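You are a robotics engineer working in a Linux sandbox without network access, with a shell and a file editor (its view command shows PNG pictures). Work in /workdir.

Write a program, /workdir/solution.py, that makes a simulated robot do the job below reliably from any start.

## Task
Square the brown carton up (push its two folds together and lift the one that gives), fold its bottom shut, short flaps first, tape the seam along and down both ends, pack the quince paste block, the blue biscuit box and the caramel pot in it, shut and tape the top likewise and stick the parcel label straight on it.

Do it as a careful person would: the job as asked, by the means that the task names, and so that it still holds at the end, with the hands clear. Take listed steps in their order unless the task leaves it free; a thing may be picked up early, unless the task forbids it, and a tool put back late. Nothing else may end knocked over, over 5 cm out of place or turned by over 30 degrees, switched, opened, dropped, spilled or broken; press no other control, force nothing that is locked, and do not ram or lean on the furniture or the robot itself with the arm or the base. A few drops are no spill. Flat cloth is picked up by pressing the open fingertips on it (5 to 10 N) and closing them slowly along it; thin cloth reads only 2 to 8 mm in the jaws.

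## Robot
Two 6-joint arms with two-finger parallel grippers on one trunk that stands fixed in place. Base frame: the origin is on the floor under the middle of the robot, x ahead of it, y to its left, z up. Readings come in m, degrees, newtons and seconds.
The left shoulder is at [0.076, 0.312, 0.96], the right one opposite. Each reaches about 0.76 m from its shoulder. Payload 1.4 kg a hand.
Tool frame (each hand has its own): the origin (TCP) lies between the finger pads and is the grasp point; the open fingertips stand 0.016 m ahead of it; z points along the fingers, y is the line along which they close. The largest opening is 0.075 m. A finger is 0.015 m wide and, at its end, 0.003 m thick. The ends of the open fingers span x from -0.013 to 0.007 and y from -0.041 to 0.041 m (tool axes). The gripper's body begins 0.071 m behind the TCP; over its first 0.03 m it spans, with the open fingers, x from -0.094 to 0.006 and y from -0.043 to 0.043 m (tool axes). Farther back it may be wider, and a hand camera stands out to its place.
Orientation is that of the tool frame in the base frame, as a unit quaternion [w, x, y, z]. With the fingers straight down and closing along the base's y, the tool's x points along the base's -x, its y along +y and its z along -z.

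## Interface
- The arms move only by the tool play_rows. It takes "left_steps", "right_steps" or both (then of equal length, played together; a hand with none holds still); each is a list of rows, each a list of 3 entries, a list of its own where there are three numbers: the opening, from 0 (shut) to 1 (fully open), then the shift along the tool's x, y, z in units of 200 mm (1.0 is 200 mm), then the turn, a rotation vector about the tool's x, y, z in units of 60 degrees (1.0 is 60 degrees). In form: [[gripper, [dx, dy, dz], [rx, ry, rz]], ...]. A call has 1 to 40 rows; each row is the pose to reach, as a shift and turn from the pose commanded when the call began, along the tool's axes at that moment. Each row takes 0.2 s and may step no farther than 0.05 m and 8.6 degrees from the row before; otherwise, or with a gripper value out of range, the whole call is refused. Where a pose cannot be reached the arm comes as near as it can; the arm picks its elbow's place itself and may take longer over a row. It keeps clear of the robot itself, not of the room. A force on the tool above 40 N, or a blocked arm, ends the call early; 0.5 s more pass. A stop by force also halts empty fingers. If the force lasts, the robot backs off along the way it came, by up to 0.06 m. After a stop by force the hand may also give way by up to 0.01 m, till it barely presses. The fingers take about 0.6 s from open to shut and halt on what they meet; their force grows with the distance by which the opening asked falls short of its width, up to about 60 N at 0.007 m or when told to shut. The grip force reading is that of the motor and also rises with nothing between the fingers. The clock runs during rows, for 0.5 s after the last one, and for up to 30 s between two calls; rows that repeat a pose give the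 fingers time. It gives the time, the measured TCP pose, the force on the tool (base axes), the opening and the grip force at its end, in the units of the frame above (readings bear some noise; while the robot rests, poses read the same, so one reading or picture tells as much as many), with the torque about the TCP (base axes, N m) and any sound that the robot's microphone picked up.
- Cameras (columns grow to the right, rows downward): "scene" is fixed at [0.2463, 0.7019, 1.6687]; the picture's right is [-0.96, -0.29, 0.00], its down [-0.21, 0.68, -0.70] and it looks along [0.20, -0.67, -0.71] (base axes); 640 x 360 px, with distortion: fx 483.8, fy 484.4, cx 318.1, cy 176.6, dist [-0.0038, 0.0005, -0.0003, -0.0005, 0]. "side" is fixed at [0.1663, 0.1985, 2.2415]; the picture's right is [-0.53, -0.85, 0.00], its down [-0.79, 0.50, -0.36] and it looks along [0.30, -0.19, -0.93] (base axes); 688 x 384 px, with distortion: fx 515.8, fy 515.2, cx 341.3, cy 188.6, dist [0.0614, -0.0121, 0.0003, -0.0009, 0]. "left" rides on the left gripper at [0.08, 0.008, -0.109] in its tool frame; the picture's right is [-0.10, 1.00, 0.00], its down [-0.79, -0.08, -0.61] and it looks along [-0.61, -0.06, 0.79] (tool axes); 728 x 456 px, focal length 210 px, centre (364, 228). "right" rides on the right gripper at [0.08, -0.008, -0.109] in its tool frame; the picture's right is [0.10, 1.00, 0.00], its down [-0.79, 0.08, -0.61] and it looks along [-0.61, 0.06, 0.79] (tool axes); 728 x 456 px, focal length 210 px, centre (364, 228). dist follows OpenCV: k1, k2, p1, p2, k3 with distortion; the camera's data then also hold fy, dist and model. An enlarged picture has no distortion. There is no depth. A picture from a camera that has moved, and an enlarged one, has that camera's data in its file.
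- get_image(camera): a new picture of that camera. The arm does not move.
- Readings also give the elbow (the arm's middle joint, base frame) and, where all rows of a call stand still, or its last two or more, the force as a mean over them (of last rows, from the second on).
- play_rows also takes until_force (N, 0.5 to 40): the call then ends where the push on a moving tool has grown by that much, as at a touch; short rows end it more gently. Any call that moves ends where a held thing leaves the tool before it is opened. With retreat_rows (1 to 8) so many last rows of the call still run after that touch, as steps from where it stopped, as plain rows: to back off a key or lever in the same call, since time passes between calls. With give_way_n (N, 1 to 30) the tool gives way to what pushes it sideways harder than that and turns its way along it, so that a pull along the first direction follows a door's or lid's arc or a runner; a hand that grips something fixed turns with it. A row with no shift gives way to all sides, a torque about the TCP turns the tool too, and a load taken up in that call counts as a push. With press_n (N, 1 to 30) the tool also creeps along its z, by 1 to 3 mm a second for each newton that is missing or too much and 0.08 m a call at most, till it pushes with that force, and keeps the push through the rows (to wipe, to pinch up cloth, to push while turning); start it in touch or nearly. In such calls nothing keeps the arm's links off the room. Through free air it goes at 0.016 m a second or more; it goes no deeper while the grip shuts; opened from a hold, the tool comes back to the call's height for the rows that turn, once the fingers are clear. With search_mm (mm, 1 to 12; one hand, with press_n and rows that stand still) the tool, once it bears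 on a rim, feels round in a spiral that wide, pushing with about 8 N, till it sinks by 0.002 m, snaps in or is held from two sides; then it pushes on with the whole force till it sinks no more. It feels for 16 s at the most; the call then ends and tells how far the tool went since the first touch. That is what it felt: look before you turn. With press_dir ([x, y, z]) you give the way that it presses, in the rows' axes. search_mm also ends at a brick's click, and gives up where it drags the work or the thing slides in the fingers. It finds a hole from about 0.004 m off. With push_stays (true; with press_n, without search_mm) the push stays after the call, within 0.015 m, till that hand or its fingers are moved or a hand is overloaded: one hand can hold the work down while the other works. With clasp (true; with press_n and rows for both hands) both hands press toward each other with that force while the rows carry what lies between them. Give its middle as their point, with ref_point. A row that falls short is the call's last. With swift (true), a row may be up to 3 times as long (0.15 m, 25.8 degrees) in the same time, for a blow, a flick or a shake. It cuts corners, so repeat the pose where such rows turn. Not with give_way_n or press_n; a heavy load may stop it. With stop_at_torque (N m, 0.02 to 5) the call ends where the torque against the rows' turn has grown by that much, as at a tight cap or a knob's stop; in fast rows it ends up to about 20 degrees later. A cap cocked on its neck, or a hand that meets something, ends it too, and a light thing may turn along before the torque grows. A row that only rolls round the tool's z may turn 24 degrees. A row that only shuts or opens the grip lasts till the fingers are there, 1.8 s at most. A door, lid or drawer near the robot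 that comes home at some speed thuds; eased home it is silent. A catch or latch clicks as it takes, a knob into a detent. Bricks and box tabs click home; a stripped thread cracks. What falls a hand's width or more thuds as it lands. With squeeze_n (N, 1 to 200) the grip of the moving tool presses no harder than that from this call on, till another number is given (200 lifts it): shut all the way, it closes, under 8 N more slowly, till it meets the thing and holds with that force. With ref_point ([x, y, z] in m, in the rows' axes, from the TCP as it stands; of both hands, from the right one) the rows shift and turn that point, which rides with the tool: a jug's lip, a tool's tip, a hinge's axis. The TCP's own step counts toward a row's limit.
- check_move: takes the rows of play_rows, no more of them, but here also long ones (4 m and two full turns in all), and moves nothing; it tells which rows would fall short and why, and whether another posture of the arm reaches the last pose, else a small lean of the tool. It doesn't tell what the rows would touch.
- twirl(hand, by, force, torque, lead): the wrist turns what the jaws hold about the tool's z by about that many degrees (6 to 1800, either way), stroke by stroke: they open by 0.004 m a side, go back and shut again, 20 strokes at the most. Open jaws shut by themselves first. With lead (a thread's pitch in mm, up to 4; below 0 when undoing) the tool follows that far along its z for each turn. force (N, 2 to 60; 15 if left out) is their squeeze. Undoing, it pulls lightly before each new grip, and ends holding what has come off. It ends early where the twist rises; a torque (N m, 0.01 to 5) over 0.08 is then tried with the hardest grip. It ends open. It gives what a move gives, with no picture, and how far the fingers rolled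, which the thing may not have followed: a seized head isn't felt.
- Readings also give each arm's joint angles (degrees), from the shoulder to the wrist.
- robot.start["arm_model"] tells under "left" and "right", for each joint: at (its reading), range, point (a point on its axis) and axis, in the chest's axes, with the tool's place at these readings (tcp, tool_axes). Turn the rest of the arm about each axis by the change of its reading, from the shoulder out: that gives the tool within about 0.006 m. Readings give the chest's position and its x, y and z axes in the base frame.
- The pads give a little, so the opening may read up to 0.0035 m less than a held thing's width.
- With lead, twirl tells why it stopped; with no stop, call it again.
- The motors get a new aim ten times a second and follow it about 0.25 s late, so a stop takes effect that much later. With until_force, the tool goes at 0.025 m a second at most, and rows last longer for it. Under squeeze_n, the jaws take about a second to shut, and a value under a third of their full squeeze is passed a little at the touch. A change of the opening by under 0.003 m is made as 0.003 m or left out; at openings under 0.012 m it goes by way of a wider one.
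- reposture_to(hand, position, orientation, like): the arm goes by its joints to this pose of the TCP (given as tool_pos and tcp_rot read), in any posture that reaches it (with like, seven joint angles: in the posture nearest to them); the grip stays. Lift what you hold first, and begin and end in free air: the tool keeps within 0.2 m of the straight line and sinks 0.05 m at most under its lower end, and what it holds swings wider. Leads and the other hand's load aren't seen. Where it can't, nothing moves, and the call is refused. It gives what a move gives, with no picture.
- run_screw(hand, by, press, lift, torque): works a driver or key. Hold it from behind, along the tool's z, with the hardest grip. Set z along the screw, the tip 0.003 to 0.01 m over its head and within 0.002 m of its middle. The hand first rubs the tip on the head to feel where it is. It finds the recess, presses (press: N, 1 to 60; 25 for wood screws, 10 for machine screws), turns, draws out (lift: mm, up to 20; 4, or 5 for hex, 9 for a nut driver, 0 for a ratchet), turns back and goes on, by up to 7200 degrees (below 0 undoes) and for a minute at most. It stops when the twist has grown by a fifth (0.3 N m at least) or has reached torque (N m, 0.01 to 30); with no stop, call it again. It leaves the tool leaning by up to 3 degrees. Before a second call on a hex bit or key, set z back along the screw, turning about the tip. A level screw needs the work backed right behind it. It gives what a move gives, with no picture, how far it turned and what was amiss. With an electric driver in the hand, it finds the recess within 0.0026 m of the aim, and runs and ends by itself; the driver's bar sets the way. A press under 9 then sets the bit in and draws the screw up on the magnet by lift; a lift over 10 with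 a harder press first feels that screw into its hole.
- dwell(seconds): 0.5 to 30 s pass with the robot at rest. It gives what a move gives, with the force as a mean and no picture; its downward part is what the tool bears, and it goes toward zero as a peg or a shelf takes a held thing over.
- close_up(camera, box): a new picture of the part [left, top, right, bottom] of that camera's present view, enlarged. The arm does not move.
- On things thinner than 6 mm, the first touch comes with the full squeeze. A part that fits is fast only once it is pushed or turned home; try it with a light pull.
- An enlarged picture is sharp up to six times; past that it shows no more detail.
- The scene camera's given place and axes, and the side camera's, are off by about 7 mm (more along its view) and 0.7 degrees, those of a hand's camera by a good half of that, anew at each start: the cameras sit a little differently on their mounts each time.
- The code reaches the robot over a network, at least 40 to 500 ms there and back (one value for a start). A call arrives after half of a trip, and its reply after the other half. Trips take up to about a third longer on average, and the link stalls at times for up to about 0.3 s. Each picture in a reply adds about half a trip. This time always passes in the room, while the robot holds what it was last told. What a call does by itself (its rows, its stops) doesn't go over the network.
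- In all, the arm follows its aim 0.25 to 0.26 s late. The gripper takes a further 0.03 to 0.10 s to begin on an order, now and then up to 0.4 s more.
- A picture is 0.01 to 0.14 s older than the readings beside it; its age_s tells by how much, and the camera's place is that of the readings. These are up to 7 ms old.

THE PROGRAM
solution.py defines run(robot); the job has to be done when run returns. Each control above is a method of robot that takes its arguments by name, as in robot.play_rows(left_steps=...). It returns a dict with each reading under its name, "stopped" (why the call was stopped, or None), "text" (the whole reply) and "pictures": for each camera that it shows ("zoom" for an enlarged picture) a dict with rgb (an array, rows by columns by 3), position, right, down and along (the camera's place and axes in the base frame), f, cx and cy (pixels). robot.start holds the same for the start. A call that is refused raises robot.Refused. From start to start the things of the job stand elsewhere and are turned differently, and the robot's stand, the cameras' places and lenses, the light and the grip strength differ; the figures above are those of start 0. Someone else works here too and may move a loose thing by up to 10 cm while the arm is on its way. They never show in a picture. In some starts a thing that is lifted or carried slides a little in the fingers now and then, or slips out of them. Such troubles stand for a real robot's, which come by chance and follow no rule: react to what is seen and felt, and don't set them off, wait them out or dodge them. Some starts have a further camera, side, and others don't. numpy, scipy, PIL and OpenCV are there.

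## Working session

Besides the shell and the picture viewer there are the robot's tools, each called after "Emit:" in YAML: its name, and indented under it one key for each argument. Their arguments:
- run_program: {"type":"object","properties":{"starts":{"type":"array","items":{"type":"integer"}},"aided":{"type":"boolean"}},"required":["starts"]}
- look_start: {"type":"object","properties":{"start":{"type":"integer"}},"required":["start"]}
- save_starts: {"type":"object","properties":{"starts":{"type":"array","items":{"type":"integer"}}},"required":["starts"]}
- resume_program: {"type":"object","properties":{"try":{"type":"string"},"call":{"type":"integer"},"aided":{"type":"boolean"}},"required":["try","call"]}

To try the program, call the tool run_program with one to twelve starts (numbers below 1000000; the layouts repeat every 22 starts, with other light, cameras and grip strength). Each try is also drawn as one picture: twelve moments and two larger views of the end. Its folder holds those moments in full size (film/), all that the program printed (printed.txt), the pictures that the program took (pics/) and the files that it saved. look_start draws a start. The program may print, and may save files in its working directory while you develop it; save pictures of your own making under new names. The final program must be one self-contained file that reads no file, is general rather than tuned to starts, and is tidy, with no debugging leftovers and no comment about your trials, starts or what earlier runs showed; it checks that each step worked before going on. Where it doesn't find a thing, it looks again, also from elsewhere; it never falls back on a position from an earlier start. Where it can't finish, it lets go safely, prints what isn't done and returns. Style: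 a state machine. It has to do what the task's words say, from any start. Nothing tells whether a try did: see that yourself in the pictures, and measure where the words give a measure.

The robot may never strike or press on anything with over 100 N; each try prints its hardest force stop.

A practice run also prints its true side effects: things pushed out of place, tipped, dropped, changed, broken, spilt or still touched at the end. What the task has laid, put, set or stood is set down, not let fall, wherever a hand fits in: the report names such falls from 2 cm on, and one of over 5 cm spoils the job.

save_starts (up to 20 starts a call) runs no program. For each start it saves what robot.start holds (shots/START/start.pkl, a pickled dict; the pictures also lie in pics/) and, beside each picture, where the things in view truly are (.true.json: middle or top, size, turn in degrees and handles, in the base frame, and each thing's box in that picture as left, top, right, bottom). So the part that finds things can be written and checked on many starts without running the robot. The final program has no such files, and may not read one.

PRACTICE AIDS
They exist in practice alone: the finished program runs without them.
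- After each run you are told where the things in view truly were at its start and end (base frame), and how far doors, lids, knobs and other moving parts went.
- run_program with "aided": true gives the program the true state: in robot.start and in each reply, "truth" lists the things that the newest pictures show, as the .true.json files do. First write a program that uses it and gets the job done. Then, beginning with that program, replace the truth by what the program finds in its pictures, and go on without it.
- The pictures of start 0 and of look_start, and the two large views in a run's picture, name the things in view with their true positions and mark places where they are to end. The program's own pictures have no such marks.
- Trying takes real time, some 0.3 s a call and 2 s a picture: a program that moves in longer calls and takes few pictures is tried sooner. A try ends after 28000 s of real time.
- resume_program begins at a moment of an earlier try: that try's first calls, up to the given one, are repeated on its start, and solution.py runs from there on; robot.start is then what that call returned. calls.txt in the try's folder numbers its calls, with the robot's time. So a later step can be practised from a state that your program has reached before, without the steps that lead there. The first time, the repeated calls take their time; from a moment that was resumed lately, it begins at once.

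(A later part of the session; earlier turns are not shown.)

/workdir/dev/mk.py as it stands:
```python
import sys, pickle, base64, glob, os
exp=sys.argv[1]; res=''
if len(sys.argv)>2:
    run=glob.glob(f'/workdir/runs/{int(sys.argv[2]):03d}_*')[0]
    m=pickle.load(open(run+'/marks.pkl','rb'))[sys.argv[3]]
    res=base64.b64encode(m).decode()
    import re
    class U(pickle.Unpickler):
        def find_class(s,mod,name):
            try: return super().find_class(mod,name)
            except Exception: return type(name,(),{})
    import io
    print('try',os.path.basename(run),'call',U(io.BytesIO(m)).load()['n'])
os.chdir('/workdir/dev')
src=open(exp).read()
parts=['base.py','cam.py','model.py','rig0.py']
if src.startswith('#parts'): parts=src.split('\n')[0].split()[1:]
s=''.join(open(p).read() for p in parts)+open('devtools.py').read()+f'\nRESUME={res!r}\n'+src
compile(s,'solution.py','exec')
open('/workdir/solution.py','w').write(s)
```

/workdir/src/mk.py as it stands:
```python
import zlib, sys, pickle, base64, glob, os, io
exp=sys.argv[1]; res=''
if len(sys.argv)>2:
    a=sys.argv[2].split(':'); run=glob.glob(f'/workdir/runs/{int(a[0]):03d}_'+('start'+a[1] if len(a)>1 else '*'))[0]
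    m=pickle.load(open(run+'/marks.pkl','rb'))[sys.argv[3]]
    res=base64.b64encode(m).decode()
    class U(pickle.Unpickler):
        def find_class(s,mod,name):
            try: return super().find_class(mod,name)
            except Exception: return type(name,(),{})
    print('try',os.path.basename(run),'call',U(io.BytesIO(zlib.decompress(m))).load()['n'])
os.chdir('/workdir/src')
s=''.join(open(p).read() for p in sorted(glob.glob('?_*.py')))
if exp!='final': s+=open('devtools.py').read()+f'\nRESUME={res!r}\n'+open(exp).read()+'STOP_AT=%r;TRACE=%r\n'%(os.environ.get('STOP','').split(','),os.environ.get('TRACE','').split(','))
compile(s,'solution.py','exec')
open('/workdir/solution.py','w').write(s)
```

```bash
cd /workdir/src && python3 mk.py x8.py && timeout 500 python3 fake.py 6 2>&1 | tail -5; cat a_geometry.py b_rig.py
```

```text
['survey', 'clear', 'drag', 'square', 'stand', 'first_flaps', 'second_flap', 'tape', 'turn', 'place', 'flare', 'pack', 'pack', 'pack', 'spread', 'first_flaps', 'second_flap', 'tape', 'label'] 437 calls, t 724, cpu 8  label (0,0,0)
   label (0.0,0.0,0.0) 0.89
The job is done.

import collections
import itertools
import math
import re

import cv2
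import numpy as np
from scipy.optimize import least_squares
from scipy.spatial.transform import Rotation

# ================================================================ geometry
# Lengths are in metres and angles in degrees; a pose is a 4 x 4 matrix.

X, Y, Z = np.eye(3)
HANDS = ("left", "right")


class Trouble(Exception):
    """A step did not have its effect; the state machine looks again and decides."""


def sind(a):
    return math.sin(math.radians(a))


def cosd(a):
    return math.cos(math.radians(a))


def vec(*a):
    return np.array(a, float)


def norm(v):
    return float(np.linalg.norm(v))


def unit(v):
    return np.asarray(v, float) / norm(v)


def cross(a, b):
    return vec(a[1] * b[2] - a[2] * b[1], a[2] * b[0] - a[0] * b[2], a[0] * b[1] - a[1] * b[0])


def spin(v):
    """The rotation matrix of a rotation vector in degrees."""
    return cv2.Rodrigues(np.radians(np.asarray(v, float)))[0]


def rot(axis, degrees):
    return spin(unit(axis) * degrees)


def rotvec(R):
    return np.degrees(Rotation.from_matrix(R).as_rotvec())


def angle_between(A, B):
    return math.degrees(math.acos(min(1.0, max(-1.0, (np.sum(A[:3, :3] * B[:3, :3]) - 1) / 2))))


def pose(p=(0, 0, 0), R=None):
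    T = np.eye(4)
    T[:3, 3] = p
    if R is not None:
        T[:3, :3] = R
    return T


def placed(x, y, z, yaw):
    return pose((x, y, z), rot(Z, yaw))


def inv(T):
    return pose(-T[:3, :3].T @ T[:3, 3], T[:3, :3].T)


def apply(T, p):
    return np.asarray(p, float) @ T[:3, :3].T + T[:3, 3]


def shifted(T, d):
    return pose(T[:3, 3] + d, T[:3, :3])


def turned(T, axis, degrees, about):
    R = rot(axis, degrees)
    return pose(about + R @ (T[:3, 3] - about), R @ T[:3, :3])


def blend(A, B, s):
    return pose(A[:3, 3] + s * (B[:3, 3] - A[:3, 3]), A[:3, :3] @ spin(s * rotvec(A[:3, :3].T @ B[:3, :3])))


def aim(z, x):
    """Tool axes with the fingers along z and the camera's side as near to x as can be."""
    z = unit(z)
    x = unit(x - np.dot(x, z) * z)
    return np.column_stack([x, cross(z, x), z])


def wrap(a, period=360.0):
    return (a + period / 2) % period - period / 2


def heading(v):
    return math.degrees(math.atan2(v[1], v[0]))


def toward(degrees, pitch=0.0):
    """The direction with this heading, pitched down."""
    return vec(cosd(degrees) * cosd(pitch), sind(degrees) * cosd(pitch), -sind(pitch))


# ================================================================ arm kinematics

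LIMITS = np.array([[-148, 173], [-88, 118], [25, 175], [-88, 88], [2, 178], [-118, 118]], float)
UPPER_ARM, FOREARM, WRIST_LINK = 0.264, vec(0.245, 0, 0.06), 0.074
WRIST_IN_TOOL = vec(-0.044, 0, -0.1663)
TOOL_AT_ZERO = np.column_stack([-Z, Y, X])
TIP = vec(0, 0, 0.016)
STRAIGHT_EDGE = vec(0.006, 0, 0.016)                       # the fingertips' corner on the camera's side
MOTOR_GIVE = np.degrees(1 / vec(80, 80, 80, 10, 10, 10))   # degrees for a newton metre, seen in the readings
GEAR_GIVE = vec(0.05, 0.05, 0.05, 0.5, 0.5, 0.5)           # the same behind the readings
HAND_MIDDLE, BORNE = vec(-0.03, 0, -0.1), vec(0, 24, 12, 9, 13, 9)


def side_of(hand):
    return 1 if hand == "left" else -1


def arm_base(hand):
    return vec(0.06, 0.3 * side_of(hand), 0.96)


def chain(hand, q):
    """A point on each joint's axis, the axes, and the tool's pose at joint angles q."""
    s = side_of(hand)
    R = spin((0, 0, -s * q[0]))
    across = R[:, 1]
    shoulder = arm_base(hand) + 0.02 * R[:, 0]
    elbow = shoulder + R @ spin((0, q[1], 0)) @ (UPPER_ARM * Z)
    joint = elbow + R @ spin((0, q[1] + q[2] - 90, 0)) @ FOREARM
    R = R @ spin((0, q[1] + q[2] + q[3] - 90, 0))
    wrist, swing = joint + WRIST_LINK * R[:, 0], s * R[:, 2]
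    R = R @ spin((0, 0, s * (q[4] - 90))) @ spin((-s * q[5], 0, 0)) @ TOOL_AT_ZERO
    points = np.array([arm_base(hand), shoulder, elbow, joint, wrist, wrist])
    axes = np.array([-s * Z, across, across, across, swing, -s * R[:, 2]])
    return points, axes, pose(wrist - R @ WRIST_IN_TOOL, R)


def forward(hand, q):
    return chain(hand, q)[2]


def levers(hand, q, point):
    """How a point of the tool moves for a radian of each joint; one row a joint."""
    points, axes, T = chain(hand, q)
    return np.cross(axes, apply(T, point) - points)


def inverse(hand, T):
    """Joint angles for a tool pose; beyond the arm's length the elbow's angle falls below its limit."""
    s = side_of(hand)
    w = apply(T, WRIST_IN_TOOL) - arm_base(hand)
    yaw = heading(w)
    M = spin((0, 0, -yaw)) @ T[:3, :3] @ TOOL_AT_ZERO.T
    pitch = math.atan2(-M[2, 0], M[0, 0])
    swing = math.asin(max(-1.0, min(1.0, M[1, 0])))
    roll = math.atan2(-M[1, 2], M[1, 1])
    r = math.hypot(w[0], w[1]) - 0.02 - WRIST_LINK * math.cos(pitch)
    h = w[2] + WRIST_LINK * math.sin(pitch)
    fore = norm(FOREARM)
    stretch = (r * r + h * h - UPPER_ARM ** 2 - fore ** 2) / (2 * UPPER_ARM * fore)
    bend = math.acos(max(-1.0, min(1.0, stretch)))
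    q2 = math.atan2(r, h) - math.atan2(fore * math.sin(bend), UPPER_ARM + fore * math.cos(bend))
    q3 = bend + math.atan2(FOREARM[2], FOREARM[0])
    q = np.degrees([0, q2, q3, pitch - q2 - q3 + math.pi / 2, s * swing + math.pi / 2, -s * roll])
    q[0], q[3] = -s * yaw, wrap(q[3])
    q[2] -= 100 * max(0.0, stretch - 1)
    return q


def sag(hand, q):
    """How far the arm's weight turns the joints beyond their readings."""
    return -GEAR_GIVE * BORNE * levers(hand, q, HAND_MIDDLE)[:, 2]


def at_point(p, R, point=TIP):
    """The tool pose with these axes that has its given point at p."""
    return pose(np.asarray(p, float) - R @ point, R)


# ================================================================ pictures


class View:
    """A picture with its camera's place; maps between pixels and the base frame."""

    def __init__(self, picture, camera):
        self.camera, self.joints, self.colours = camera, None, None
        self.rgb = np.ascontiguousarray(picture["rgb"])
        axes = np.column_stack([picture["right"], picture["down"], picture["along"]])
        self.T = self.seat = pose(picture["position"], Rotation.from_matrix(axes).as_matrix())
        self.f = vec(picture["f"], picture.get("fy", picture["f"]))
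        self.c = vec(picture["cx"], picture["cy"]) - 0.5
        if picture.get("dist") is not None:
            K = np.array([[self.f[0], 0, self.c[0]], [0, self.f[1], self.c[1]], [0, 0, 1]])
            self.rgb = cv2.undistort(self.rgb, K, np.asarray(picture["dist"], float))

    def project(self, p):
        q = (np.asarray(p, float) - self.T[:3, 3]) @ self.T[:3, :3]
        return q[..., :2] / np.maximum(q[..., 2:], 1e-3) * self.f + self.c

    def bearing(self, uv):
        """Unit rays in the camera's own axes."""
        n = (np.asarray(uv, float) - self.c) / self.f
        n = np.concatenate([n, np.ones(n.shape[:-1] + (1,))], -1)
        return n / np.linalg.norm(n, axis=-1, keepdims=True)

    def on_level(self, uv, z):
        d = self.bearing(uv) @ self.T[:3, :3].T
        return self.T[:3, 3] + d * ((z - self.T[2, 3]) / d[..., 2:])


# ================================================================ moving the arms


class Rig:
    """Both arms, moved by the poses that the hands truly have in the base frame."""

    def __init__(self, robot):
        self.robot, self.now, self.heard = robot, {}, []
        self.note(robot.start)
        self.cameras = list(robot.start["pictures"])
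        self.offset = {h: np.zeros(6) for h in HANDS}           # true joint angles less their readings
        self.shift = {h: np.zeros(3) for h in HANDS}            # true places of the arms' feet less the given ones
        self.mount = {c: np.eye(4) for c in self.cameras}       # corrections of the cameras' places
        self.sent = {h: self.read_pose(h) for h in HANDS}       # the commanded pose, as the robot has it
        self.cmd = dict(self.sent)                              # the same, as a true pose
        self.width = {h: min(0.075, self.opening(h)) for h in HANDS}
        self.load = {h: None for h in HANDS}
        self.astray = set(HANDS)
        self.table_tones = {c: [] for c in self.cameras}

    # ---- readings

    def note(self, reply):
        self.now.update({k: v for k, v in reply.items() if k != "pictures"})
        self.heard += re.findall(r"rip|snap|thud", " ".join(re.findall(r"heard.*", reply["text"])))
        return reply

    def joints(self, hand):
        return np.delete(self.now[hand + "_joint angles"], 2)

    def opening(self, hand):
        return self.now[hand + "_opening"]

    def read_pose(self, hand):
        return pose(self.now[hand + "_tool_pos"], forward(hand, self.joints(hand))[:3, :3])

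    def true_pose(self, hand, q):
        return shifted(forward(hand, q + self.offset[hand] + sag(hand, q)), self.shift[hand])

    def tool(self, hand):
        """Where the hand truly is."""
        q = self.joints(hand)
        strain = np.clip(inverse(hand, self.sent[hand]) - q, -30, 30)
        return self.true_pose(hand, q - strain * GEAR_GIVE / MOTOR_GIVE)

    # ---- from true poses to commands

    def motors(self, hand, T):
        q = inverse(hand, shifted(T, -self.shift[hand]))
        return q - self.offset[hand] - sag(hand, q)

    def room(self, hand, T):
        """Degrees left to the nearest joint limit."""
        q = self.motors(hand, T)
        return float(np.minimum(q - LIMITS[:, 0], LIMITS[:, 1] - q).min())

    def eased(self, hand, T, point=TIP, margin=3.0):
        """The reachable pose that has the point where T has it and is turned least from T."""
        if self.room(hand, T) >= margin:
            return T
        low, high, goal = LIMITS[:, 0] + margin, LIMITS[:, 1] - margin, apply(T, point) - self.shift[hand]
        start = np.clip(self.motors(hand, T), low + 0.1, high - 0.1)
        error = self.offset[hand] + sag(hand, start)

        def misfit(q):
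            S = forward(hand, q + error)
            return np.r_[3000 * (apply(S, point) - goal), 40 * (S - T)[:3, :3].ravel()]
        return self.true_pose(hand, least_squares(misfit, start, bounds=(low, high), xtol=1e-4, ftol=1e-5).x)

    def comfort(self, hand, *poses):
        """The least room at these poses; below three degrees it falls with the turn that makes a pose reachable."""
        return min(max(self.room(hand, T), 3 - 3 * angle_between(T, self.eased(hand, T))) for T in poses)

    def order(self, hand, T, force=None, point=TIP, margin=3.0):
        """The command that makes the soft arm rest at T, bearing its load, while its point pushes with this force."""
        T = self.eased(hand, T, point, margin)
        loads = [l for l in (self.load[hand], None if force is None else (force, point)) if l is not None]
        if not loads:
            return T
        q = self.motors(hand, T)
        q = q + (MOTOR_GIVE + GEAR_GIVE) * sum(levers(hand, q + self.offset[hand], p) @ f for f, p in loads)
        return self.true_pose(hand, np.clip(q, LIMITS[:, 0] + 1, LIMITS[:, 1] - 1))

    def command(self, hand, T):
        return forward(hand, self.motors(hand, self.eased(hand, T, margin=0.5)))

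    # ---- moves

    def play(self, paths, widths=None, carrying=False, **options):
        """Plays a list of poses for each hand, one a row; a stop, a shortfall or the loss of what is carried is trouble."""
        count = max(len(p) for p in paths.values())
        plan = []
        for i in range(count):
            row = {}
            for h, path in paths.items():
                T = path[min(i, len(path) - 1)]
                w = (widths or {}).get(h, self.width[h])
                row[h] = (T, self.command(h, T), w if np.isscalar(w) else w[min(i, len(w) - 1)])
            plan.append(row)
        while plan:
            plan = self.within_steps(plan)
            part = plan[:40]
            rows = {h + "_steps": [self.row(h, *row[h][1:]) for row in part] for h in paths}
            reply = self.note(self.robot.play_rows(**rows, **options))
            stop = reply["stopped"]
            short = [h for h in paths if any(k.startswith(h + " hand out of reach") for k in reply)]
            last = re.search(r"(?:stopped in|arm can:) row (\d+)", reply["text"])
            done = min(int(last.group(1)), len(part)) if last else len(part)
            for h in paths:
                self.cmd[h], self.sent[h], self.width[h] = part[done - 1][h]
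                if stop or h in short:
                    self.sent[h] = self.read_pose(h)
                    self.cmd[h] = self.true_pose(h, self.joints(h))
                    self.astray.add(h)
            if short:
                raise Trouble(f"the {short[0]} hand can't get there")
            if stop and (carrying or "left the tool" not in reply["text"]):
                raise Trouble(stop)
            plan = plan[done - 1 if stop and last else done:]

    def within_steps(self, plan):
        """Adds rows where a step would be too long."""
        at, out = {h: (self.cmd[h], self.sent[h]) for h in plan[0]}, []
        for row in plan:
            n = self.steps({h: at[h][1] for h in row}, {h: row[h][1] for h in row}, 0.049, 8.4)
            out += [{h: (blend(at[h][0], T, k / n), blend(at[h][1], S, k / n), w) for h, (T, S, w) in row.items()} for k in range(1, n)]
            out.append(row)
            at = row
        return out

    def row(self, hand, S, width):
        D = inv(self.sent[hand]) @ S
        return [float(np.clip(width / 0.075, 0, 1)), (D[:3, 3] / 0.2).tolist(), (rotvec(D[:3, :3]) / 60).tolist()]

    @staticmethod
    def steps(at, to, step, turn):
        return max(1, math.ceil(max(max(norm(to[h][:3, 3] - at[h][:3, 3]) / step, angle_between(at[h], to[h]) / turn) for h in to)))

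    def go(self, *stages, step=0.03, turn=7.0, widths=None, **options):
        """Moves in straight lines through stages, each {hand: pose}, with "width": {hand: w} to work the jaws along."""
        hands = [h for h in HANDS if any(h in stage for stage in stages)]
        at, width = {h: self.cmd[h] for h in hands}, {h: (widths or {}).get(h, self.width[h]) for h in hands}
        paths, jaws = {h: [] for h in hands}, {h: [] for h in hands}
        for stage in stages:
            to = {h: stage.get(h, at[h]) for h in hands}
            n = self.steps(at, to, step, turn)
            for h in hands:
                w = stage.get("width", {}).get(h, width[h])
                paths[h] += [blend(at[h], to[h], k / n) for k in range(1, n + 1)]
                jaws[h] += list(np.linspace(width[h], w, n + 1)[1:])
                width[h] = w
            at = to
        self.play(paths, jaws, **options)

    def move(self, hand, *poses, width=None, **options):
        self.go(*({hand: T} for T in poses), widths=None if width is None else {hand: width}, **options)

    def swing(self, hand, targets, step=0.04, turn=7.5):
        """Rows that go by the joints from the commanded pose through the targets."""
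        path, a = [], self.motors(hand, self.cmd[hand])
        for B in targets:
            b, share = self.motors(hand, self.eased(hand, B, margin=0.5)), np.linspace(0, 1, 21)
            fine = [self.true_pose(hand, a + (b - a) * s) for s in share]
            cost = np.cumsum([0] + [max(norm(P[:3, 3] - Q[:3, 3]) / step, angle_between(P, Q) / turn) for P, Q in zip(fine, fine[1:])])
            marks = np.linspace(0, cost[-1], max(1, math.ceil(cost[-1])) + 1)[1:]
            path += [self.true_pose(hand, a + (b - a) * s) for s in np.interp(marks, cost, share)]
            a = b
        return path

    def travel(self, widths=None, carrying=False, **ways):
        """Moves the named hands through free air, by their joints, to a pose or through a list of them."""
        for h in self.astray & set(ways):
            self.sync(h)
        self.play({h: self.swing(h, w if isinstance(w, list) else [w]) for h, w in ways.items()}, widths, carrying)

    def sync(self, hand):
        """An absolute move to where the hand is meant to be, after which the commanded pose is known again."""
        q = np.clip(self.motors(hand, self.cmd[hand]), LIMITS[:, 0] + 2, LIMITS[:, 1] - 2)
        S = forward(hand, q)
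        x, y, z, w = Rotation.from_matrix(S[:3, :3]).as_quat()
        try:
            self.note(self.robot.reposture_to(hand=hand, position=S[:3, 3].tolist(), orientation=[w, x, y, z], like=np.insert(q, 2, 0).tolist()))
        except self.robot.Refused:
            return
        self.sent[hand], self.cmd[hand] = S, self.true_pose(hand, q)
        self.astray.discard(hand)

    def settle(self, point=TIP, within=0.002, **goals):
        """Adds to the command what the joints' friction has left undone."""
        for _ in range(3):
            off = {h: apply(T, point) - apply(self.tool(h), point) for h, T in goals.items()}
            stage = {h: shifted(self.cmd[h], d) for h, d in off.items() if within < norm(d) < 0.025}
            if not stage:
                break
            self.go(stage)

    def jaws(self, squeeze=None, rows=2, **widths):
        self.play({h: [self.cmd[h]] * rows for h in widths}, widths, **({"squeeze_n": squeeze} if squeeze else {}))

    def wait(self, seconds):
        self.note(self.robot.dwell(seconds=seconds))

    # ---- pictures

    def view(self, reply, camera, name):
        view = View(reply["pictures"][name], camera)
        if camera in HANDS:
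            view.joints = self.joints(camera)
            view.seat = inv(forward(camera, view.joints)) @ view.T
        view.T = (self.tool(camera) if camera in HANDS else np.eye(4)) @ self.mount[camera] @ view.seat
        if name == camera and len(self.table_tones[camera]) < 9:
            self.table_tones[camera].append(table_tone(view.rgb))
        view.colours = colours_of(view.rgb, np.median(self.table_tones[camera], axis=0))
        return view

    def look(self, camera):
        return self.view(self.note(self.robot.get_image(camera=camera)), camera, camera)

    def zoom(self, whole, point, radius):
        """An enlarged picture of the part of a view that shows a ball."""
        height, width = whole.colours.shape
        half = min(0.5, radius / norm(point - whole.T[:3, 3]) * whole.f[1] / height) * vec(width, height)
        middle = np.clip(whole.project(point), half, vec(width, height) - half)
        reply = self.robot.close_up(camera=whole.camera, box=[*(middle - half).tolist(), *(middle + half).tolist()])
        return self.view(self.note(reply), whole.camera, "zoom")
```

```bash
cd /workdir/src && cat h_square.py
```

```text
# ================================================================ squaring the carton up


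def drag_flat(scene):
    """Slides the flat carton to the opening spot under the fingertips of both hands."""
    rig, start, goal = scene.rig, scene.tube, opening_spot(scene)
    corner = vec(goal[0], min(start[1] + 0.02, goal[1]), *goal[2:])

    def hands(x, up=0.0, force=None):
        tips = {h: apply(on_table(x), (0, y, 0.01 + up)) for h, y in (("left", 0.135), ("right", -0.1))}
        return {h: rig.order(h, at_point(p, aim(toward(heading(p - arm_base(h)), 62), -Z)), force) for h, p in tips.items()}
    rig.travel({h: 0 for h in HANDS}, **hands(start, 0.08))
    scene.confirm_carton(HANDS)
    way = [hands(a + s * (b - a), 0, min(4, 100 * s * norm((b - a)[:2])) * toward(heading(b - a)) - 7 * Z)
           for a, b in ((start, corner), (corner, goal)) for s in np.linspace(0, 1, 4)]
    rig.go(hands(start), *way, hands(goal), hands(goal, 0.08), step=0.015)
    scene.tube = goal


def square_up(scene):
    """Pushes the folds together, lifts the right one, and leans the tube so far past square that it springs back to square."""
    rig, F = scene.rig, on_table(scene.tube)
    ex, ey, rest = F[:3, 0], F[:3, 1], 2 if scene.tube[3] < 2.8 else scene.tube[3] + 0.5
    left_fold, hinge = apply(F, (0, 0.175, 0)), apply(F, (0, -0.035, CARD))

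    def leaning(degrees):
        return aim(sind(degrees) * ey - cosd(degrees) * Z, -ex)

    def corner(a):
        return hinge + SHORT * (sind(a) * Z - cosd(a) * ey)

    def notch(a, width, behind):
        """The upper fingertip lies on the top wall and the lower one behind the corner."""
        return at_point(corner(a) + behind * ey + CARD * Z, leaning(np.interp(a, (95, 135), (36, 8))), vec(0, width / 2, 0.016))

    def pushing(a, width, ahead, down):
        return {"left": rig.order("left", L, -ahead * ey - 4 * Z), "right": rig.order("right", notch(a, width, min(0.037, 1.24 * width)), ahead * ey - down * Z)}

    def held_fold():
        return apply(rig.tool("left"), (0, 0.003, 0.016)) - 0.003 * ey

    def reached(width):
        """The corner's angle, from the length of the diagonal between the hands."""
        span = apply(rig.tool("right"), (0, width / 2, 0.016)) - min(0.037, 1.24 * width) * ey - CARD * Z - held_fold()
        return math.degrees(math.acos(np.clip(((span @ ey) ** 2 + span[2] ** 2 - LONG ** 2 - SHORT ** 2) / (2 * LONG * SHORT), -1, 1)))

    def beside(gap, up):
        return {"left": shifted(L, gap * ey + up * Z), "right": shifted(R, -gap * ey + up * Z)}

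    def lifting(push, up, down=-0.5):
        return {"left": rig.order("left", L, -push * ey - 4 * Z),
                "right": rig.order("right", shifted(R, up * Z + (SHORT - math.sqrt(SHORT ** 2 - up ** 2)) * ey), push * ey - down * Z)}

    def apart():
        return norm(apply(rig.tool("right"), TIP) - held_fold())

    narrow = (corner(rest)[2] + 0.001 - TABLE) / sind(36) - 0.006   # one finger slides on the table, the other meets the fold
    L = at_point(left_fold + 0.003 * ey, leaning(-36), vec(0, 0.003, 0.016))
    R = at_point(corner(rest) + 0.002 * ey, leaning(36), vec(0, narrow / 2 + 0.003, 0.016))
    rig.travel({"left": 0, "right": narrow}, **beside(0.02, 0.05))
    scene.confirm_carton(HANDS)
    rig.go(beside(0.02, -0.008), step=0.008)
    L, R = (shifted(T, (rig.tool(h) - T)[2, 3] * Z) for h, T in zip(HANDS, (L, R)))
    rig.go(lifting(2, 0, 3), lifting(7, 0, 3), step=0.006)
    L, R = (shifted(T, apply(rig.tool(h), TIP) - apply(T, TIP)) for h, T in zip(HANDS, (L, R)))
    flat = apart()
    print('   flat %.1f' % (1000 * flat))
    for push in (15, 20, 25):
        rig.go(lifting(9, 0.001), lifting(push, 0.006), lifting(push, 0.014), step=0.005)
        rig.go(lifting(push, 0.026), lifting(push - 3, 0.04), step=0.004)
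        print('   gave %.1f' % (1000 * (flat - apart())))
        if flat - apart() > 0.0025:
            break
    if not 0.0025 < flat - apart() < 0.035:
        rig.go(lifting(4, 0), lifting(0, 0), step=0.008)
        raise Trouble("the folds don't give")
    rig.go(lifting(9, 0.06), lifting(7, 0.08), pushing(48, narrow, 6, 1.5), step=0.006)
    print('   lifted %.0f'%reached(narrow))
    if not 25 < reached(narrow) < 56:
        raise Trouble("the tube doesn't open between the hands")
    hinge = hinge + ey * ((held_fold() - hinge) @ ey - LONG)
    rig.go(*[{**pushing(a, width, ahead, down), "width": {"right": width}} for a, width, ahead, down in
             ((54, 0.028, 6, 3), (70, 0.035, 5, 3.5), (82, 0.041, 4.5, 5))], step=0.008)
    print('   85: %.0f'%reached(0.041))
    L = turned(L, ex, -9, apply(L, TIP))
    for ahead in (5, 6.5, 8, 10):
        rig.go(pushing(101, 0.05, ahead, 1.2 * ahead), step=0.008, widths={"right": 0.05})
        print('   101: %.0f'%reached(0.05))
        if reached(0.05) > 96:
            break
    else:
        raise Trouble("the tube doesn't go past square")
    hinge = hinge + ey * ((held_fold() - hinge) @ ey - LONG)
    rig.go(pushing(101, 0.05, 3, 15), step=0.01)
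    L = rig.tool("left")
    rig.move("left", shifted(L, 0.02 * ey + 0.015 * Z), shifted(L, 0.06 * ey + 0.06 * Z), shifted(L, 0.08 * ey + 0.16 * Z))

    def pressing(a, down, ahead=0.0):
        return rig.order("right", notch(a, 0.075, 0.037), ahead * ey - down * Z)
    rig.move("right", *[pressing(a, np.interp(a, (95, 110, 140), (15, 11, 6)), np.interp(a, (95, 110), (3, 0))) for a in np.linspace(105, 138, 6)],
             step=0.01, width=0.075)
    rig.wait(20)
    rig.move("right", *[pressing(a, 3) for a in np.linspace(130, 92, 6)], shifted(pressing(92, 0), 0.06 * Z), step=0.01)
    scene.tube = vec(*scene.tube[:3], 90)


def stand_up(scene):
    """Takes the tube by its upper bottom flap and stands it bottom up on the packing spot."""
    rig, square = scene.rig, scene.tube[3]
    C = on_table(scene.tube) @ FLAT_TO_TUBE
    hinge = flap_frame("back", "bottom", 0, square)[0]
    E = pose((*packing_spot(scene)[:2], TABLE + FLAP + HIGH / 2), rot(Y, 90)) @ pose((0, -hinge[1] / 2, 0))
    corners = np.concatenate(panels(np.eye(4), square, {}))

    def hand(s, clear, approach):
        F = pose(blend(C, E, s)[:3, 3], rot(Z, -s * s * scene.tube[2]) @ C[:3, :3] @ rot(Y, 90 * s))
        F = shifted(F, (TABLE + clear - apply(F, corners)[:, 2].min()) * Z)
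        G = pose(hinge - 0.037 * X - 0.015 * Y, aim(toward(approach), cross(toward(approach), Z)))
        return F @ turned(G, Y, max(18 - 90 * s, sind(90 * s) - 8 * cosd(90 * s)), hinge)
    approach = max(range(30, 56, 3), key=lambda a: rig.comfort("right", hand(0, -0.012, a) @ pose(-0.07 * Z), *[hand(s, 0.02, a) for s in (0, 0.3, 0.6, 1)]))
    P = hand(0, 0, approach)
    A = shifted(P, -0.012 * Z)
    before = rig.eased("right", A @ pose(-0.08 * Z))
    rig.travel({"right": 0.045}, right=[shifted(before, 0.12 * Z), before])
    scene.confirm_carton(["right"])
    rig.move("right", A, step=0.015)
    rig.settle(right=A)
    rig.jaws(15, right=0)
    if rig.opening("right") < 0.001:
        raise Trouble("the flap is not in the jaws")
    rig.move("right", P, *[hand(s, 0.025, approach) for s in np.linspace(0.1, 1, 10)], step=0.02, turn=6, carrying=True)
    rig.move("right", hand(1, 0.005, approach), hand(1, -0.003, approach), step=0.008)
    scene.tube, scene.box = None, vec(*packing_spot(scene), square, *UPRIGHT)
    rig.jaws(right=0.03)
    rig.move("right", rig.eased("right", rig.cmd["right"] @ pose(-0.085 * Z)))
```

Emit:
run_program:
  starts: [6,7,15]
  aided: true

```text
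start 6: the program ran to its end; ended at 1251 s after 576 calls; force stops 0; side effects: none; picture: runs/089_start6/film.png
truly, at the start (base frame, m): brown carton middle [0.489, -0.178, 0.742], turned -119.0 degrees; quince paste block middle [0.386, 0.178, 0.758], turned -8.0 degrees; brown carton inside top [0.45, -0.156, 0.813], turned -119.0 degrees; blue biscuit box middle [0.517, 0.248, 0.761], turned 111.0 degrees; caramel pot middle [0.55, 0.028, 0.764], turned -96.0 degrees; parcel label middle [0.678, 0.137, 0.815], turned -62.0 degrees; brown carton back bottom flap middle [0.345, -0.258, 0.751], turned to 0.0 degrees (shut 90.0, open 0.0); brown carton right bottom flap middle [0.331, -0.29, 0.744], turned to -0.0 degrees (shut 90.0, open 0.0); brown carton front bottom flap middle [0.413, -0.136, 0.742], turned to 0.0 degrees (shut 90.0, open 0.0); brown carton left bottom flap middle [0.434, -0.107, 0.748], turned to 0.0 degrees (shut 90.0, open 0.0); brown carton back wall middle [0.421, -0.3, 0.751], turned to 178.0 degrees (shut 90.0, open 0.0); brown carton right wall middle [0.403, -0.331, 0.744], turned to 2.0 degrees (shut 90.0, open 0.0); brown carton left wall middle [0.506, -0.147, 0.748], turned to 2.0 degrees (shut 90.0, open 0.0); brown carton back top flap middle [0.496, -0.342, 0.751], turned to 0.0 degrees (shut 90.0, open 0.0); brown carton right top flap middle [0.475, -0.371, 0.744], turned to -0.0 degrees (shut 90.0, open 0.0); brown carton front top flap middle [0.564, -0.22, 0.742], turned to 0.0 degrees (shut 90.0, open 0.0)
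truly, at the end (base frame, m): brown carton middle [0.503, -0.108, 0.792], turned -9.0 degrees; quince paste block middle [0.509, -0.181, 0.806], turned 171.0 degrees; brown carton inside top [0.492, -0.178, 0.748], turned -9.0 degrees; blue biscuit box middle [0.522, -0.184, 0.768], turned 172.0 degrees; caramel pot middle [0.428, -0.173, 0.771], turned -131.0 degrees; parcel label middle [0.495, -0.157, 0.845], turned -99.0 degrees; brown carton left top flap middle [0.422, -0.167, 0.839], turned to 89.9 degrees (shut 90.0, open 0.0); brown carton back top flap middle [0.487, -0.214, 0.843], turned to 90.2 degrees (shut 90.0, open 0.0); brown carton back wall middle [0.482, -0.25, 0.792], turned to 90.6 degrees (shut 90.0, open 0.0); brown carton left wall middle [0.387, -0.162, 0.792], turned to 89.4 degrees (shut 90.0, open 0.0); brown carton front top flap middle [0.497, -0.143, 0.843], turned to 90.3 degrees (shut 90.0, open 0.0); brown carton right top flap middle [0.563, -0.19, 0.839], turned to 89.9 degrees (shut 90.0, open 0.0); brown carton left bottom flap middle [0.422, -0.167, 0.745], turned to 89.7 degrees (shut 90.0, open 0.0); brown carton back bottom flap middle [0.487, -0.214, 0.742], turned to 90.0 degrees (shut 90.0, open 0.0); brown carton right wall middle [0.598, -0.195, 0.792], turned to 89.4 degrees (shut 90.0, open 0.0); brown carton front bottom flap middle [0.497, -0.143, 0.742], turned to 90.0 degrees (shut 90.0, open 0.0)
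truly, parts that move: brown carton back bottom flap turns from 90 (shut) to 0 (open) degrees: 0 at the start, -12.8 to 90.4 on the way, 90 at the end; brown carton right bottom flap turns from 90 (shut) to 0 (open) degrees: -0 at the start, -0 to 117.5 on the way, 89.7 at the end; brown carton front bottom flap turns from 90 (shut) to 0 (open) degrees: 0 at the start, -1 to 90.4 on the way, 90 at the end; brown carton left bottom flap turns from 90 (shut) to 0 (open) degrees: 0 at the start, 0 to 117.9 on the way, 89.7 at the end; brown carton back wall turns from 90 (shut) to 0 (open) degrees: 178 at the start, 45 to 178 on the way, 90.6 at the end; brown carton right wall turns from 90 (shut) to 0 (open) degrees: 2 at the start, 2 to 135 on the way, 89.4 at the end; brown carton left wall turns from 90 (shut) to 0 (open) degrees: 2 at the start, 2 to 135 on the way, 89.4 at the end; brown carton back top flap turns from 90 (shut) to 0 (open) degrees: 0 at the start, -13.9 to 90.4 on the way, 90.2 at the end
survey clear drag square stand first_flaps first_flaps second_flap second_flap tape turn place flare pack pack pack spread first_flaps second_flap tape label
['bottom taped', 'flared', 'caramel pot', 'biscuit box', 'quince paste block', 'top taped']

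start 7: the program ran to its end; ended at 303 s after 199 calls; force stops 0; side effects: none; picture: runs/089_start7/film.png
truly, at the start (base frame, m): brown carton middle [0.415, -0.142, 0.742], turned -82.0 degrees; quince paste block middle [0.509, 0.036, 0.758], turned -140.0 degrees; brown carton inside top [0.371, -0.148, 0.813], turned -82.0 degrees; blue biscuit box middle [0.568, 0.183, 0.761], turned -59.0 degrees; caramel pot middle [0.398, 0.159, 0.764], turned 95.0 degrees; parcel label middle [0.699, 0.11, 0.815], turned -101.0 degrees; brown carton left bottom flap middle [0.329, -0.118, 0.748], turned to 0.0 degrees (shut 90.0, open 0.0); brown carton front bottom flap middle [0.33, -0.153, 0.742], turned to 0.0 degrees (shut 90.0, open 0.0); brown carton left wall middle [0.411, -0.107, 0.748], turned to 2.0 degrees (shut 90.0, open 0.0); brown carton back bottom flap middle [0.348, -0.292, 0.751], turned to 0.0 degrees (shut 90.0, open 0.0); brown carton back wall middle [0.434, -0.28, 0.751], turned to 178.0 degrees (shut 90.0, open 0.0); brown carton left top flap middle [0.492, -0.096, 0.748], turned to 0.0 degrees (shut 90.0, open 0.0); brown carton front top flap middle [0.501, -0.13, 0.742], turned to 0.0 degrees (shut 90.0, open 0.0); brown carton back top flap middle [0.52, -0.269, 0.751], turned to 0.0 degrees (shut 90.0, open 0.0)
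truly, at the end (base frame, m): brown carton middle [0.549, 0.013, 0.742], turned -68.0 degrees; quince paste block middle [0.537, 0.243, 0.758], turned 0.0 degrees; brown carton inside top [0.507, -0.004, 0.813], turned -68.0 degrees; blue biscuit box middle [0.538, 0.334, 0.761], turned -1.0 degrees; caramel pot middle [0.345, 0.332, 0.764], turned -130.0 degrees; parcel label middle [0.699, 0.11, 0.815], turned -101.0 degrees; brown carton left bottom flap middle [0.431, 0.084, 0.814], turned to -1.5 degrees (shut 90.0, open 0.0); brown carton left wall middle [0.508, 0.114, 0.814], turned to 92.2 degrees (shut 90.0, open 0.0); brown carton back bottom flap middle [0.467, -0.014, 0.88], turned to 8.3 degrees (shut 90.0, open 0.0); brown carton back wall middle [0.547, 0.018, 0.885], turned to 87.8 degrees (shut 90.0, open 0.0); brown carton left top flap middle [0.584, 0.145, 0.814], turned to 0.9 degrees (shut 90.0, open 0.0); brown carton back top flap middle [0.627, 0.05, 0.886], turned to -1.0 degrees (shut 90.0, open 0.0); brown carton right bottom flap middle [0.511, -0.115, 0.814], turned to -0.2 degrees (shut 90.0, open 0.0)
truly, parts that move: brown carton left bottom flap turns from 90 (shut) to 0 (open) degrees: 0 at the start, -4.6 to 0 on the way, -1.5 at the end; brown carton front bottom flap turns from 90 (shut) to 0 (open) degrees: 0 at the start, 0 to 5.7 on the way, 1.2 at the end; brown carton left wall turns from 90 (shut) to 0 (open) degrees: 2 at the start, 2 to 135 on the way, 92.2 at the end; brown carton back bottom flap turns from 90 (shut) to 0 (open) degrees: 0 at the start, 0 to 16.8 on the way, 8.3 at the end; brown carton back wall turns from 90 (shut) to 0 (open) degrees: 178 at the start, 45 to 178 on the way, 87.8 at the end;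 brown carton left top flap turns from 90 (shut) to 0 (open) degrees: 0 at the start, 0 to 5.9 on the way, 0.9 at the end; brown carton front top flap turns from 90 (shut) to 0 (open) degrees: 0 at the start, 0 to 1.5 on the way, 1 at the end; brown carton back top flap turns from 90 (shut) to 0 (open) degrees: 0 at the start, -1.4 to 0 on the way, -1 at the end
survey clear drag square stand !131[the flap is not in the jaws] stand !150[the flap is not in the jaws] stand !169[the flap is not in the jaws] stand !188[the flap is not in the jaws]
[]

start 15: the program ran to its end; ended at 911 s after 571 calls; force stops 0; side effects: none; picture: runs/089_start15/film.png
truly, at the start (base frame, m): brown carton middle [0.504, -0.199, 0.742], turned -91.0 degrees; quince paste block middle [0.656, 0.097, 0.758], turned -137.0 degrees; brown carton inside top [0.459, -0.198, 0.813], turned -91.0 degrees; blue biscuit box middle [0.498, 0.011, 0.761], turned -131.0 degrees; caramel pot middle [0.545, 0.233, 0.764], turned -57.0 degrees; parcel label middle [0.708, -0.081, 0.815], turned -90.0 degrees; brown carton left bottom flap middle [0.422, -0.162, 0.748], turned to 0.0 degrees (shut 90.0, open 0.0); brown carton front bottom flap middle [0.417, -0.197, 0.742], turned to 0.0 degrees (shut 90.0, open 0.0); brown carton back bottom flap middle [0.414, -0.337, 0.751], turned to 0.0 degrees (shut 90.0, open 0.0); brown carton left wall middle [0.504, -0.164, 0.748], turned to 2.0 degrees (shut 90.0, open 0.0); brown carton back wall middle [0.501, -0.339, 0.751], turned to 178.0 degrees (shut 90.0, open 0.0); brown carton left top flap middle [0.587, -0.166, 0.748], turned to 0.0 degrees (shut 90.0, open 0.0); brown carton front top flap middle [0.59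, -0.201, 0.742], turned to 0.0 degrees (shut 90.0, open 0.0); brown carton back top flap middle [0.587, -0.341, 0.751], turned to 0.0 degrees (shut 90.0, open 0.0)
truly, at the end (base frame, m): brown carton middle [0.504, -0.105, 0.792], turned -9.0 degrees; quince paste block middle [0.516, -0.181, 0.806], turned -9.0 degrees; brown carton inside top [0.493, -0.176, 0.748], turned -9.0 degrees; blue biscuit box middle [0.518, -0.182, 0.767], turned 171.0 degrees; caramel pot middle [0.43, -0.17, 0.771], turned -156.0 degrees; parcel label middle [0.498, -0.154, 0.845], turned -99.0 degrees; brown carton left top flap middle [0.422, -0.165, 0.839], turned to 89.9 degrees (shut 90.0, open 0.0); brown carton back top flap middle [0.487, -0.212, 0.843], turned to 90.2 degrees (shut 90.0, open 0.0); brown carton back wall middle [0.481, -0.247, 0.792], turned to 89.9 degrees (shut 90.0, open 0.0); brown carton left wall middle [0.387, -0.159, 0.792], turned to 90.1 degrees (shut 90.0, open 0.0); brown carton front top flap middle [0.499, -0.141, 0.843], turned to 90.2 degrees (shut 90.0, open 0.0); brown carton right top flap middle [0.563, -0.187, 0.839], turned to 89.9 degrees (shut 90.0, open 0.0); brown carton left bottom flap middle [0.422, -0.165, 0.745], turned to 89.7 degrees (shut 90.0, open 0.0); brown carton back bottom flap middle [0.487, -0.212, 0.742], turned to 90.0 degrees (shut 90.0, open 0.0); brown carton right wall middle [0.598, -0.193, 0.792], turned to 90.1 degrees (shut 90.0, open 0.0); brown carton front bottom flap middle [0.499, -0.141, 0.742], turned to 90.0 degrees (shut 90.0, open 0.0)
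truly, parts that move: brown carton left bottom flap turns from 90 (shut) to 0 (open) degrees: 0 at the start, 0 to 117.4 on the way, 89.7 at the end; brown carton front bottom flap turns from 90 (shut) to 0 (open) degrees: 0 at the start, -1.3 to 90.4 on the way, 90 at the end; brown carton back bottom flap turns from 90 (shut) to 0 (open) degrees: 0 at the start, -11.9 to 90.4 on the way, 90 at the end; brown carton left wall turns from 90 (shut) to 0 (open) degrees: 2 at the start, 2 to 135 on the way, 90.1 at the end; brown carton back wall turns from 90 (shut) to 0 (open) degrees: 178 at the start, 45 to 178 on the way, 89.9 at the end; brown carton left top flap turns from 90 (shut) to 0 (open) degrees: 0 at the start, -74.9 to 117.8 on the way, 89.9 at the end; brown carton front top flap turns from 90 (shut) to 0 (open) degrees: 0 at the start, -17.9 to 90.4 on the way, 90.2 at the end; brown carton back top flap turns from 90 (shut) to 0 (open) degrees: 0 at the start, -14.1 to 90.4 on the way, 90.2 at the end
survey clear drag square stand first_flaps second_flap tape turn place flare pack pack !336[stopped in row 6 (left hand): the held thing left the tool; ] pack pack spread first_flaps second_flap tape label
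['bottom taped', 'flared', 'caramel pot', 'biscuit box', 'quince paste block', 'top taped']
```

```bash
cd /workdir/runs; grep -n -A14 'MARK square' 089_start7/log.txt | cut -c1-220; grep -A8 'MARK square' 089_start6/log.txt 089_start15/log.txt -h| cut -c1-200; cat ../src/f_scene.py
```

```text
11:MARK square103 t137
12-   confirm (-4,-2,0) 0.76
13-   flat 360.7
14-   gave 2.9
15-   lifted 39
16-   85: 84
17-   101: 103
18-   tube (456,-97,3,92) e (2,1,-0,-0) tilt0 a0.90
19-MARK stand123 t195
20-   confirm (-7,-1,-5) 0.41
21-
22-   at trouble L p(336,273,1063) e(1,1,0) 0.3d F(-0,1,1) o0.1 | R p(369,-48,881) e(0,2,-0) 0.5d F(1,1,-1) o0.0
23- T: sq107.0 bb=8 bt=-1 fb=1 lb=-2 p(487,-12,814) x(0.99,0.17,-0.00) y(-0.17,0.99,-0.00)
24-stand: the flap is not in the jaws
25-   tube (500,-80,9,92) e (1,1,-1,-0) tilt0 a0.90
MARK square86 t148
   confirm (-3,-0,0) 0.94
   flat 355.9
   gave 6.2
   lifted 44
   85: 85
   101: 104
   tube (472,-73,-1,94) e (-5,0,-0,2) tilt0 a0.93
MARK stand106 t214
--
MARK square96 t122
   confirm (-1,-0,-0) 0.89
   flat 355.3
   gave 5.3
   lifted 45
   85: 87
   101: 103
   tube (474,-95,-0,93) e (-3,1,-0,1) tilt0 a0.93
MARK stand116 t178


# ================================================================ what is known of the table

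HOME = {"left": vec(-8, -20, 109, 57, 63, -14), "right": vec(-24, -24, 104, 63, 58, -30)}
UPRIGHT, ONE_FOLDED, FOLDED, SHUT = (0, 0, 0, 0), (50, 86, 0, 86), (50, 86, 50, 86), (90, 90, 90, 90)


class Scene:
    """The places of the things and the carton's state, as last seen."""

    def __init__(self, rig):
        self.rig, self.places, self.overview, self.edges = rig, {}, None, None
        self.tube = None                      # the lying carton: x, y, yaw, corner
        self.box, self.legs = None, True      # the standing one: x, y, heading, corner, four flaps
        self.gun_home = None                  # where the gun belongs, while it is away
        self.put_back = dict.fromkeys(HANDS)  # for a hand that carries something, what sets that down again

    def survey(self, postures):
        views, self.places = calibrate(self.rig, postures)
        self.overview = next(view for view in views if view.camera == "scene")
        flat = self.places.pop(FLAT)
        self.tube = vec(flat[0], flat[1], wrap(flat[2], 180), 2.0)
        bare = cv2.morphologyEx(np.uint8(top_view(views, TABLE)[TOP] > 0.5), cv2.MORPH_OPEN, np.ones((5, 5)))
        _, parts, sizes, _ = cv2.connectedComponentsWithStats(bare)
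        cells = GRID[parts == 1 + np.argmax(sizes[1:, cv2.CC_STAT_AREA])]
        self.edges = cv2.convexHull(cells.astype(np.float32))

    def support(self, point):
        """How far a point lies inside the table's edge."""
        return cv2.pointPolygonTest(self.edges, (float(point[0]), float(point[1])), True)

    def home(self, *hands):
        self.rig.travel(**{h: self.rig.true_pose(h, HOME[h]) for h in hands or HANDS})

    def views(self, point, radius, hands=HANDS):
        return [self.rig.zoom(self.overview, point, radius)] + [self.rig.look(h) for h in hands]

    # ---- loose things

    def see(self, name, views):
        """Updates a thing's place from the views; tells whether it was found."""
        others = [place for other, place in self.places.items() if other != name]
        place, share = refine(views, name, self.places[name]) if name in self.places else (None, 0)
        if share < 0.55:
            place = find(views, name, others)
        if place is not None:
            self.places[name] = place
        return place is not None

    def confirm(self, name, hand):
        """Makes sure, while the hand is on its way to it, that a thing is where it was seen."""
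        known = self.places[name]
        if not self.see(name, self.views(on_table(known)[:3, 3] + 0.05 * Z, 0.18, [hand])):
            self.seek(name)
        elif norm((self.places[name] - known)[:2]) < 0.012:
            print('   confirm', name, fm((self.places[name] - known) * (1000, 1000, 1)))
            self.places[name] = known
            return
        raise Trouble(f"the {name} has moved")

    def seek(self, name):
        """Looks for a thing with all cameras, from one posture after another."""
        self.home()
        views = []
        for q in [None, *POSTURES[[6, 0, 3, 5, 4]]]:
            if q is not None:
                self.rig.travel(**{h: self.rig.true_pose(h, q) for h in HANDS})
            views += [self.rig.look(camera) for camera in self.rig.cameras]
            if self.see(name, views):
                return self.home()
        self.home()
        raise Trouble(f"the {name} is not to be seen")

    def obstacles(self, but=None):
        blocks = []
        for name, place in self.places.items():
            T, corners = on_table(place), np.concatenate(KINDS[name].bodies)
            if name == LABEL:
                T = on_table((*place[:2], wrap(place[2], 180)))
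                blocks.append(block(T, (0.026, 0, 0.037), (0.122, 0.12, 0.075)))
            if name != but:
                blocks.append(block(T, (corners.min(0) + corners.max(0)) / 2, KINDS[name].size))
        return blocks

    # ---- the carton

    def fit_carton(self, views, expected):
        """The lying tube's or the standing carton's values near the expected ones, and how well the pictures agree."""
        if len(expected) == 4:
            x, votes = fit(views, lambda x: [(lying(x), (CARDBOARD,), (TOP,))], expected, (0.025, 0.025, 9, 10), (30, 15, 8, 4, 3))
        else:
            x, votes = fit(views, lambda x: [(standing(x, self.legs), (CARDBOARD,), (TOP, WHITE))], expected,
                           (0.02, 0.02, 8, 3, 8, 8, 8, 8), (30, 15, 8, 4, 3))
        return x, agreement(votes[0])

    def carton_views(self, hands=HANDS, wider=0.0):
        if self.box is None:
            return self.views(apply(on_table(self.tube), (0, 0, 0.05)), 0.22 + wider, hands)
        return self.views(self.rim()[:3, 3] - 0.04 * Z, 0.19 + wider, hands)

    def find_carton(self):
        """Sees where the carton is and how far it is folded; returns the views."""
        known = self.tube if self.box is None else self.box
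        shapes = [known] + ([vec(*known[:3], corner) for corner in (2, 45, 90)] if self.box is None else
                            [vec(*known[:4], *flaps) for flaps in (UPRIGHT, (0, 50, 0, 50), ONE_FOLDED, FOLDED, SHUT)])
        self.home()
        views = self.carton_views()
        for attempt, posture in enumerate([None, None, *POSTURES[[8, 1, 4]]]):
            if posture is not None:
                self.rig.travel(**{h: self.rig.true_pose(h, posture) for h in HANDS})
            if attempt:
                views = self.carton_views(wider=0.13) + views[1:]
            moves = itertools.product(*[np.arange(-0.12, 0.13, 0.04)] * 2, (-25, 0, 25)) if attempt else [(0, 0, 0)]
            fits = [(*self.fit_carton(views[:3], shape + np.pad(move, (0, len(shape) - 3))), shape is known) for move in moves for shape in shapes]
            x, share = self.fit_carton(views, max(fits, key=lambda f: f[1] + 0.04 * f[2])[0])
            if share > (0.7 if attempt else 0.85):
                self.tube, self.box = (x, None) if self.box is None else (None, x)
                self.share = share, attempt
                if posture is not None:
                    self.home()
                return views
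        raise Trouble("the carton is not to be seen")

    def confirm_carton(self, hands):
        """Makes sure, while these hands are on their way to it, that the carton is where it was seen."""
        known = self.tube if self.box is None else self.box
        seen, share = self.fit_carton(self.carton_views(hands), known)
        print('   confirm', fm((seen - known)[:3] * (1000, 1000, 1)), '%.2f' % share)
        if norm((seen - known)[:2]) > 0.012 or abs(seen[2] - known[2]) > 6:
            raise Trouble("the carton has moved")

    def rim(self):
        return rim_frame(self.box, self.legs)
```

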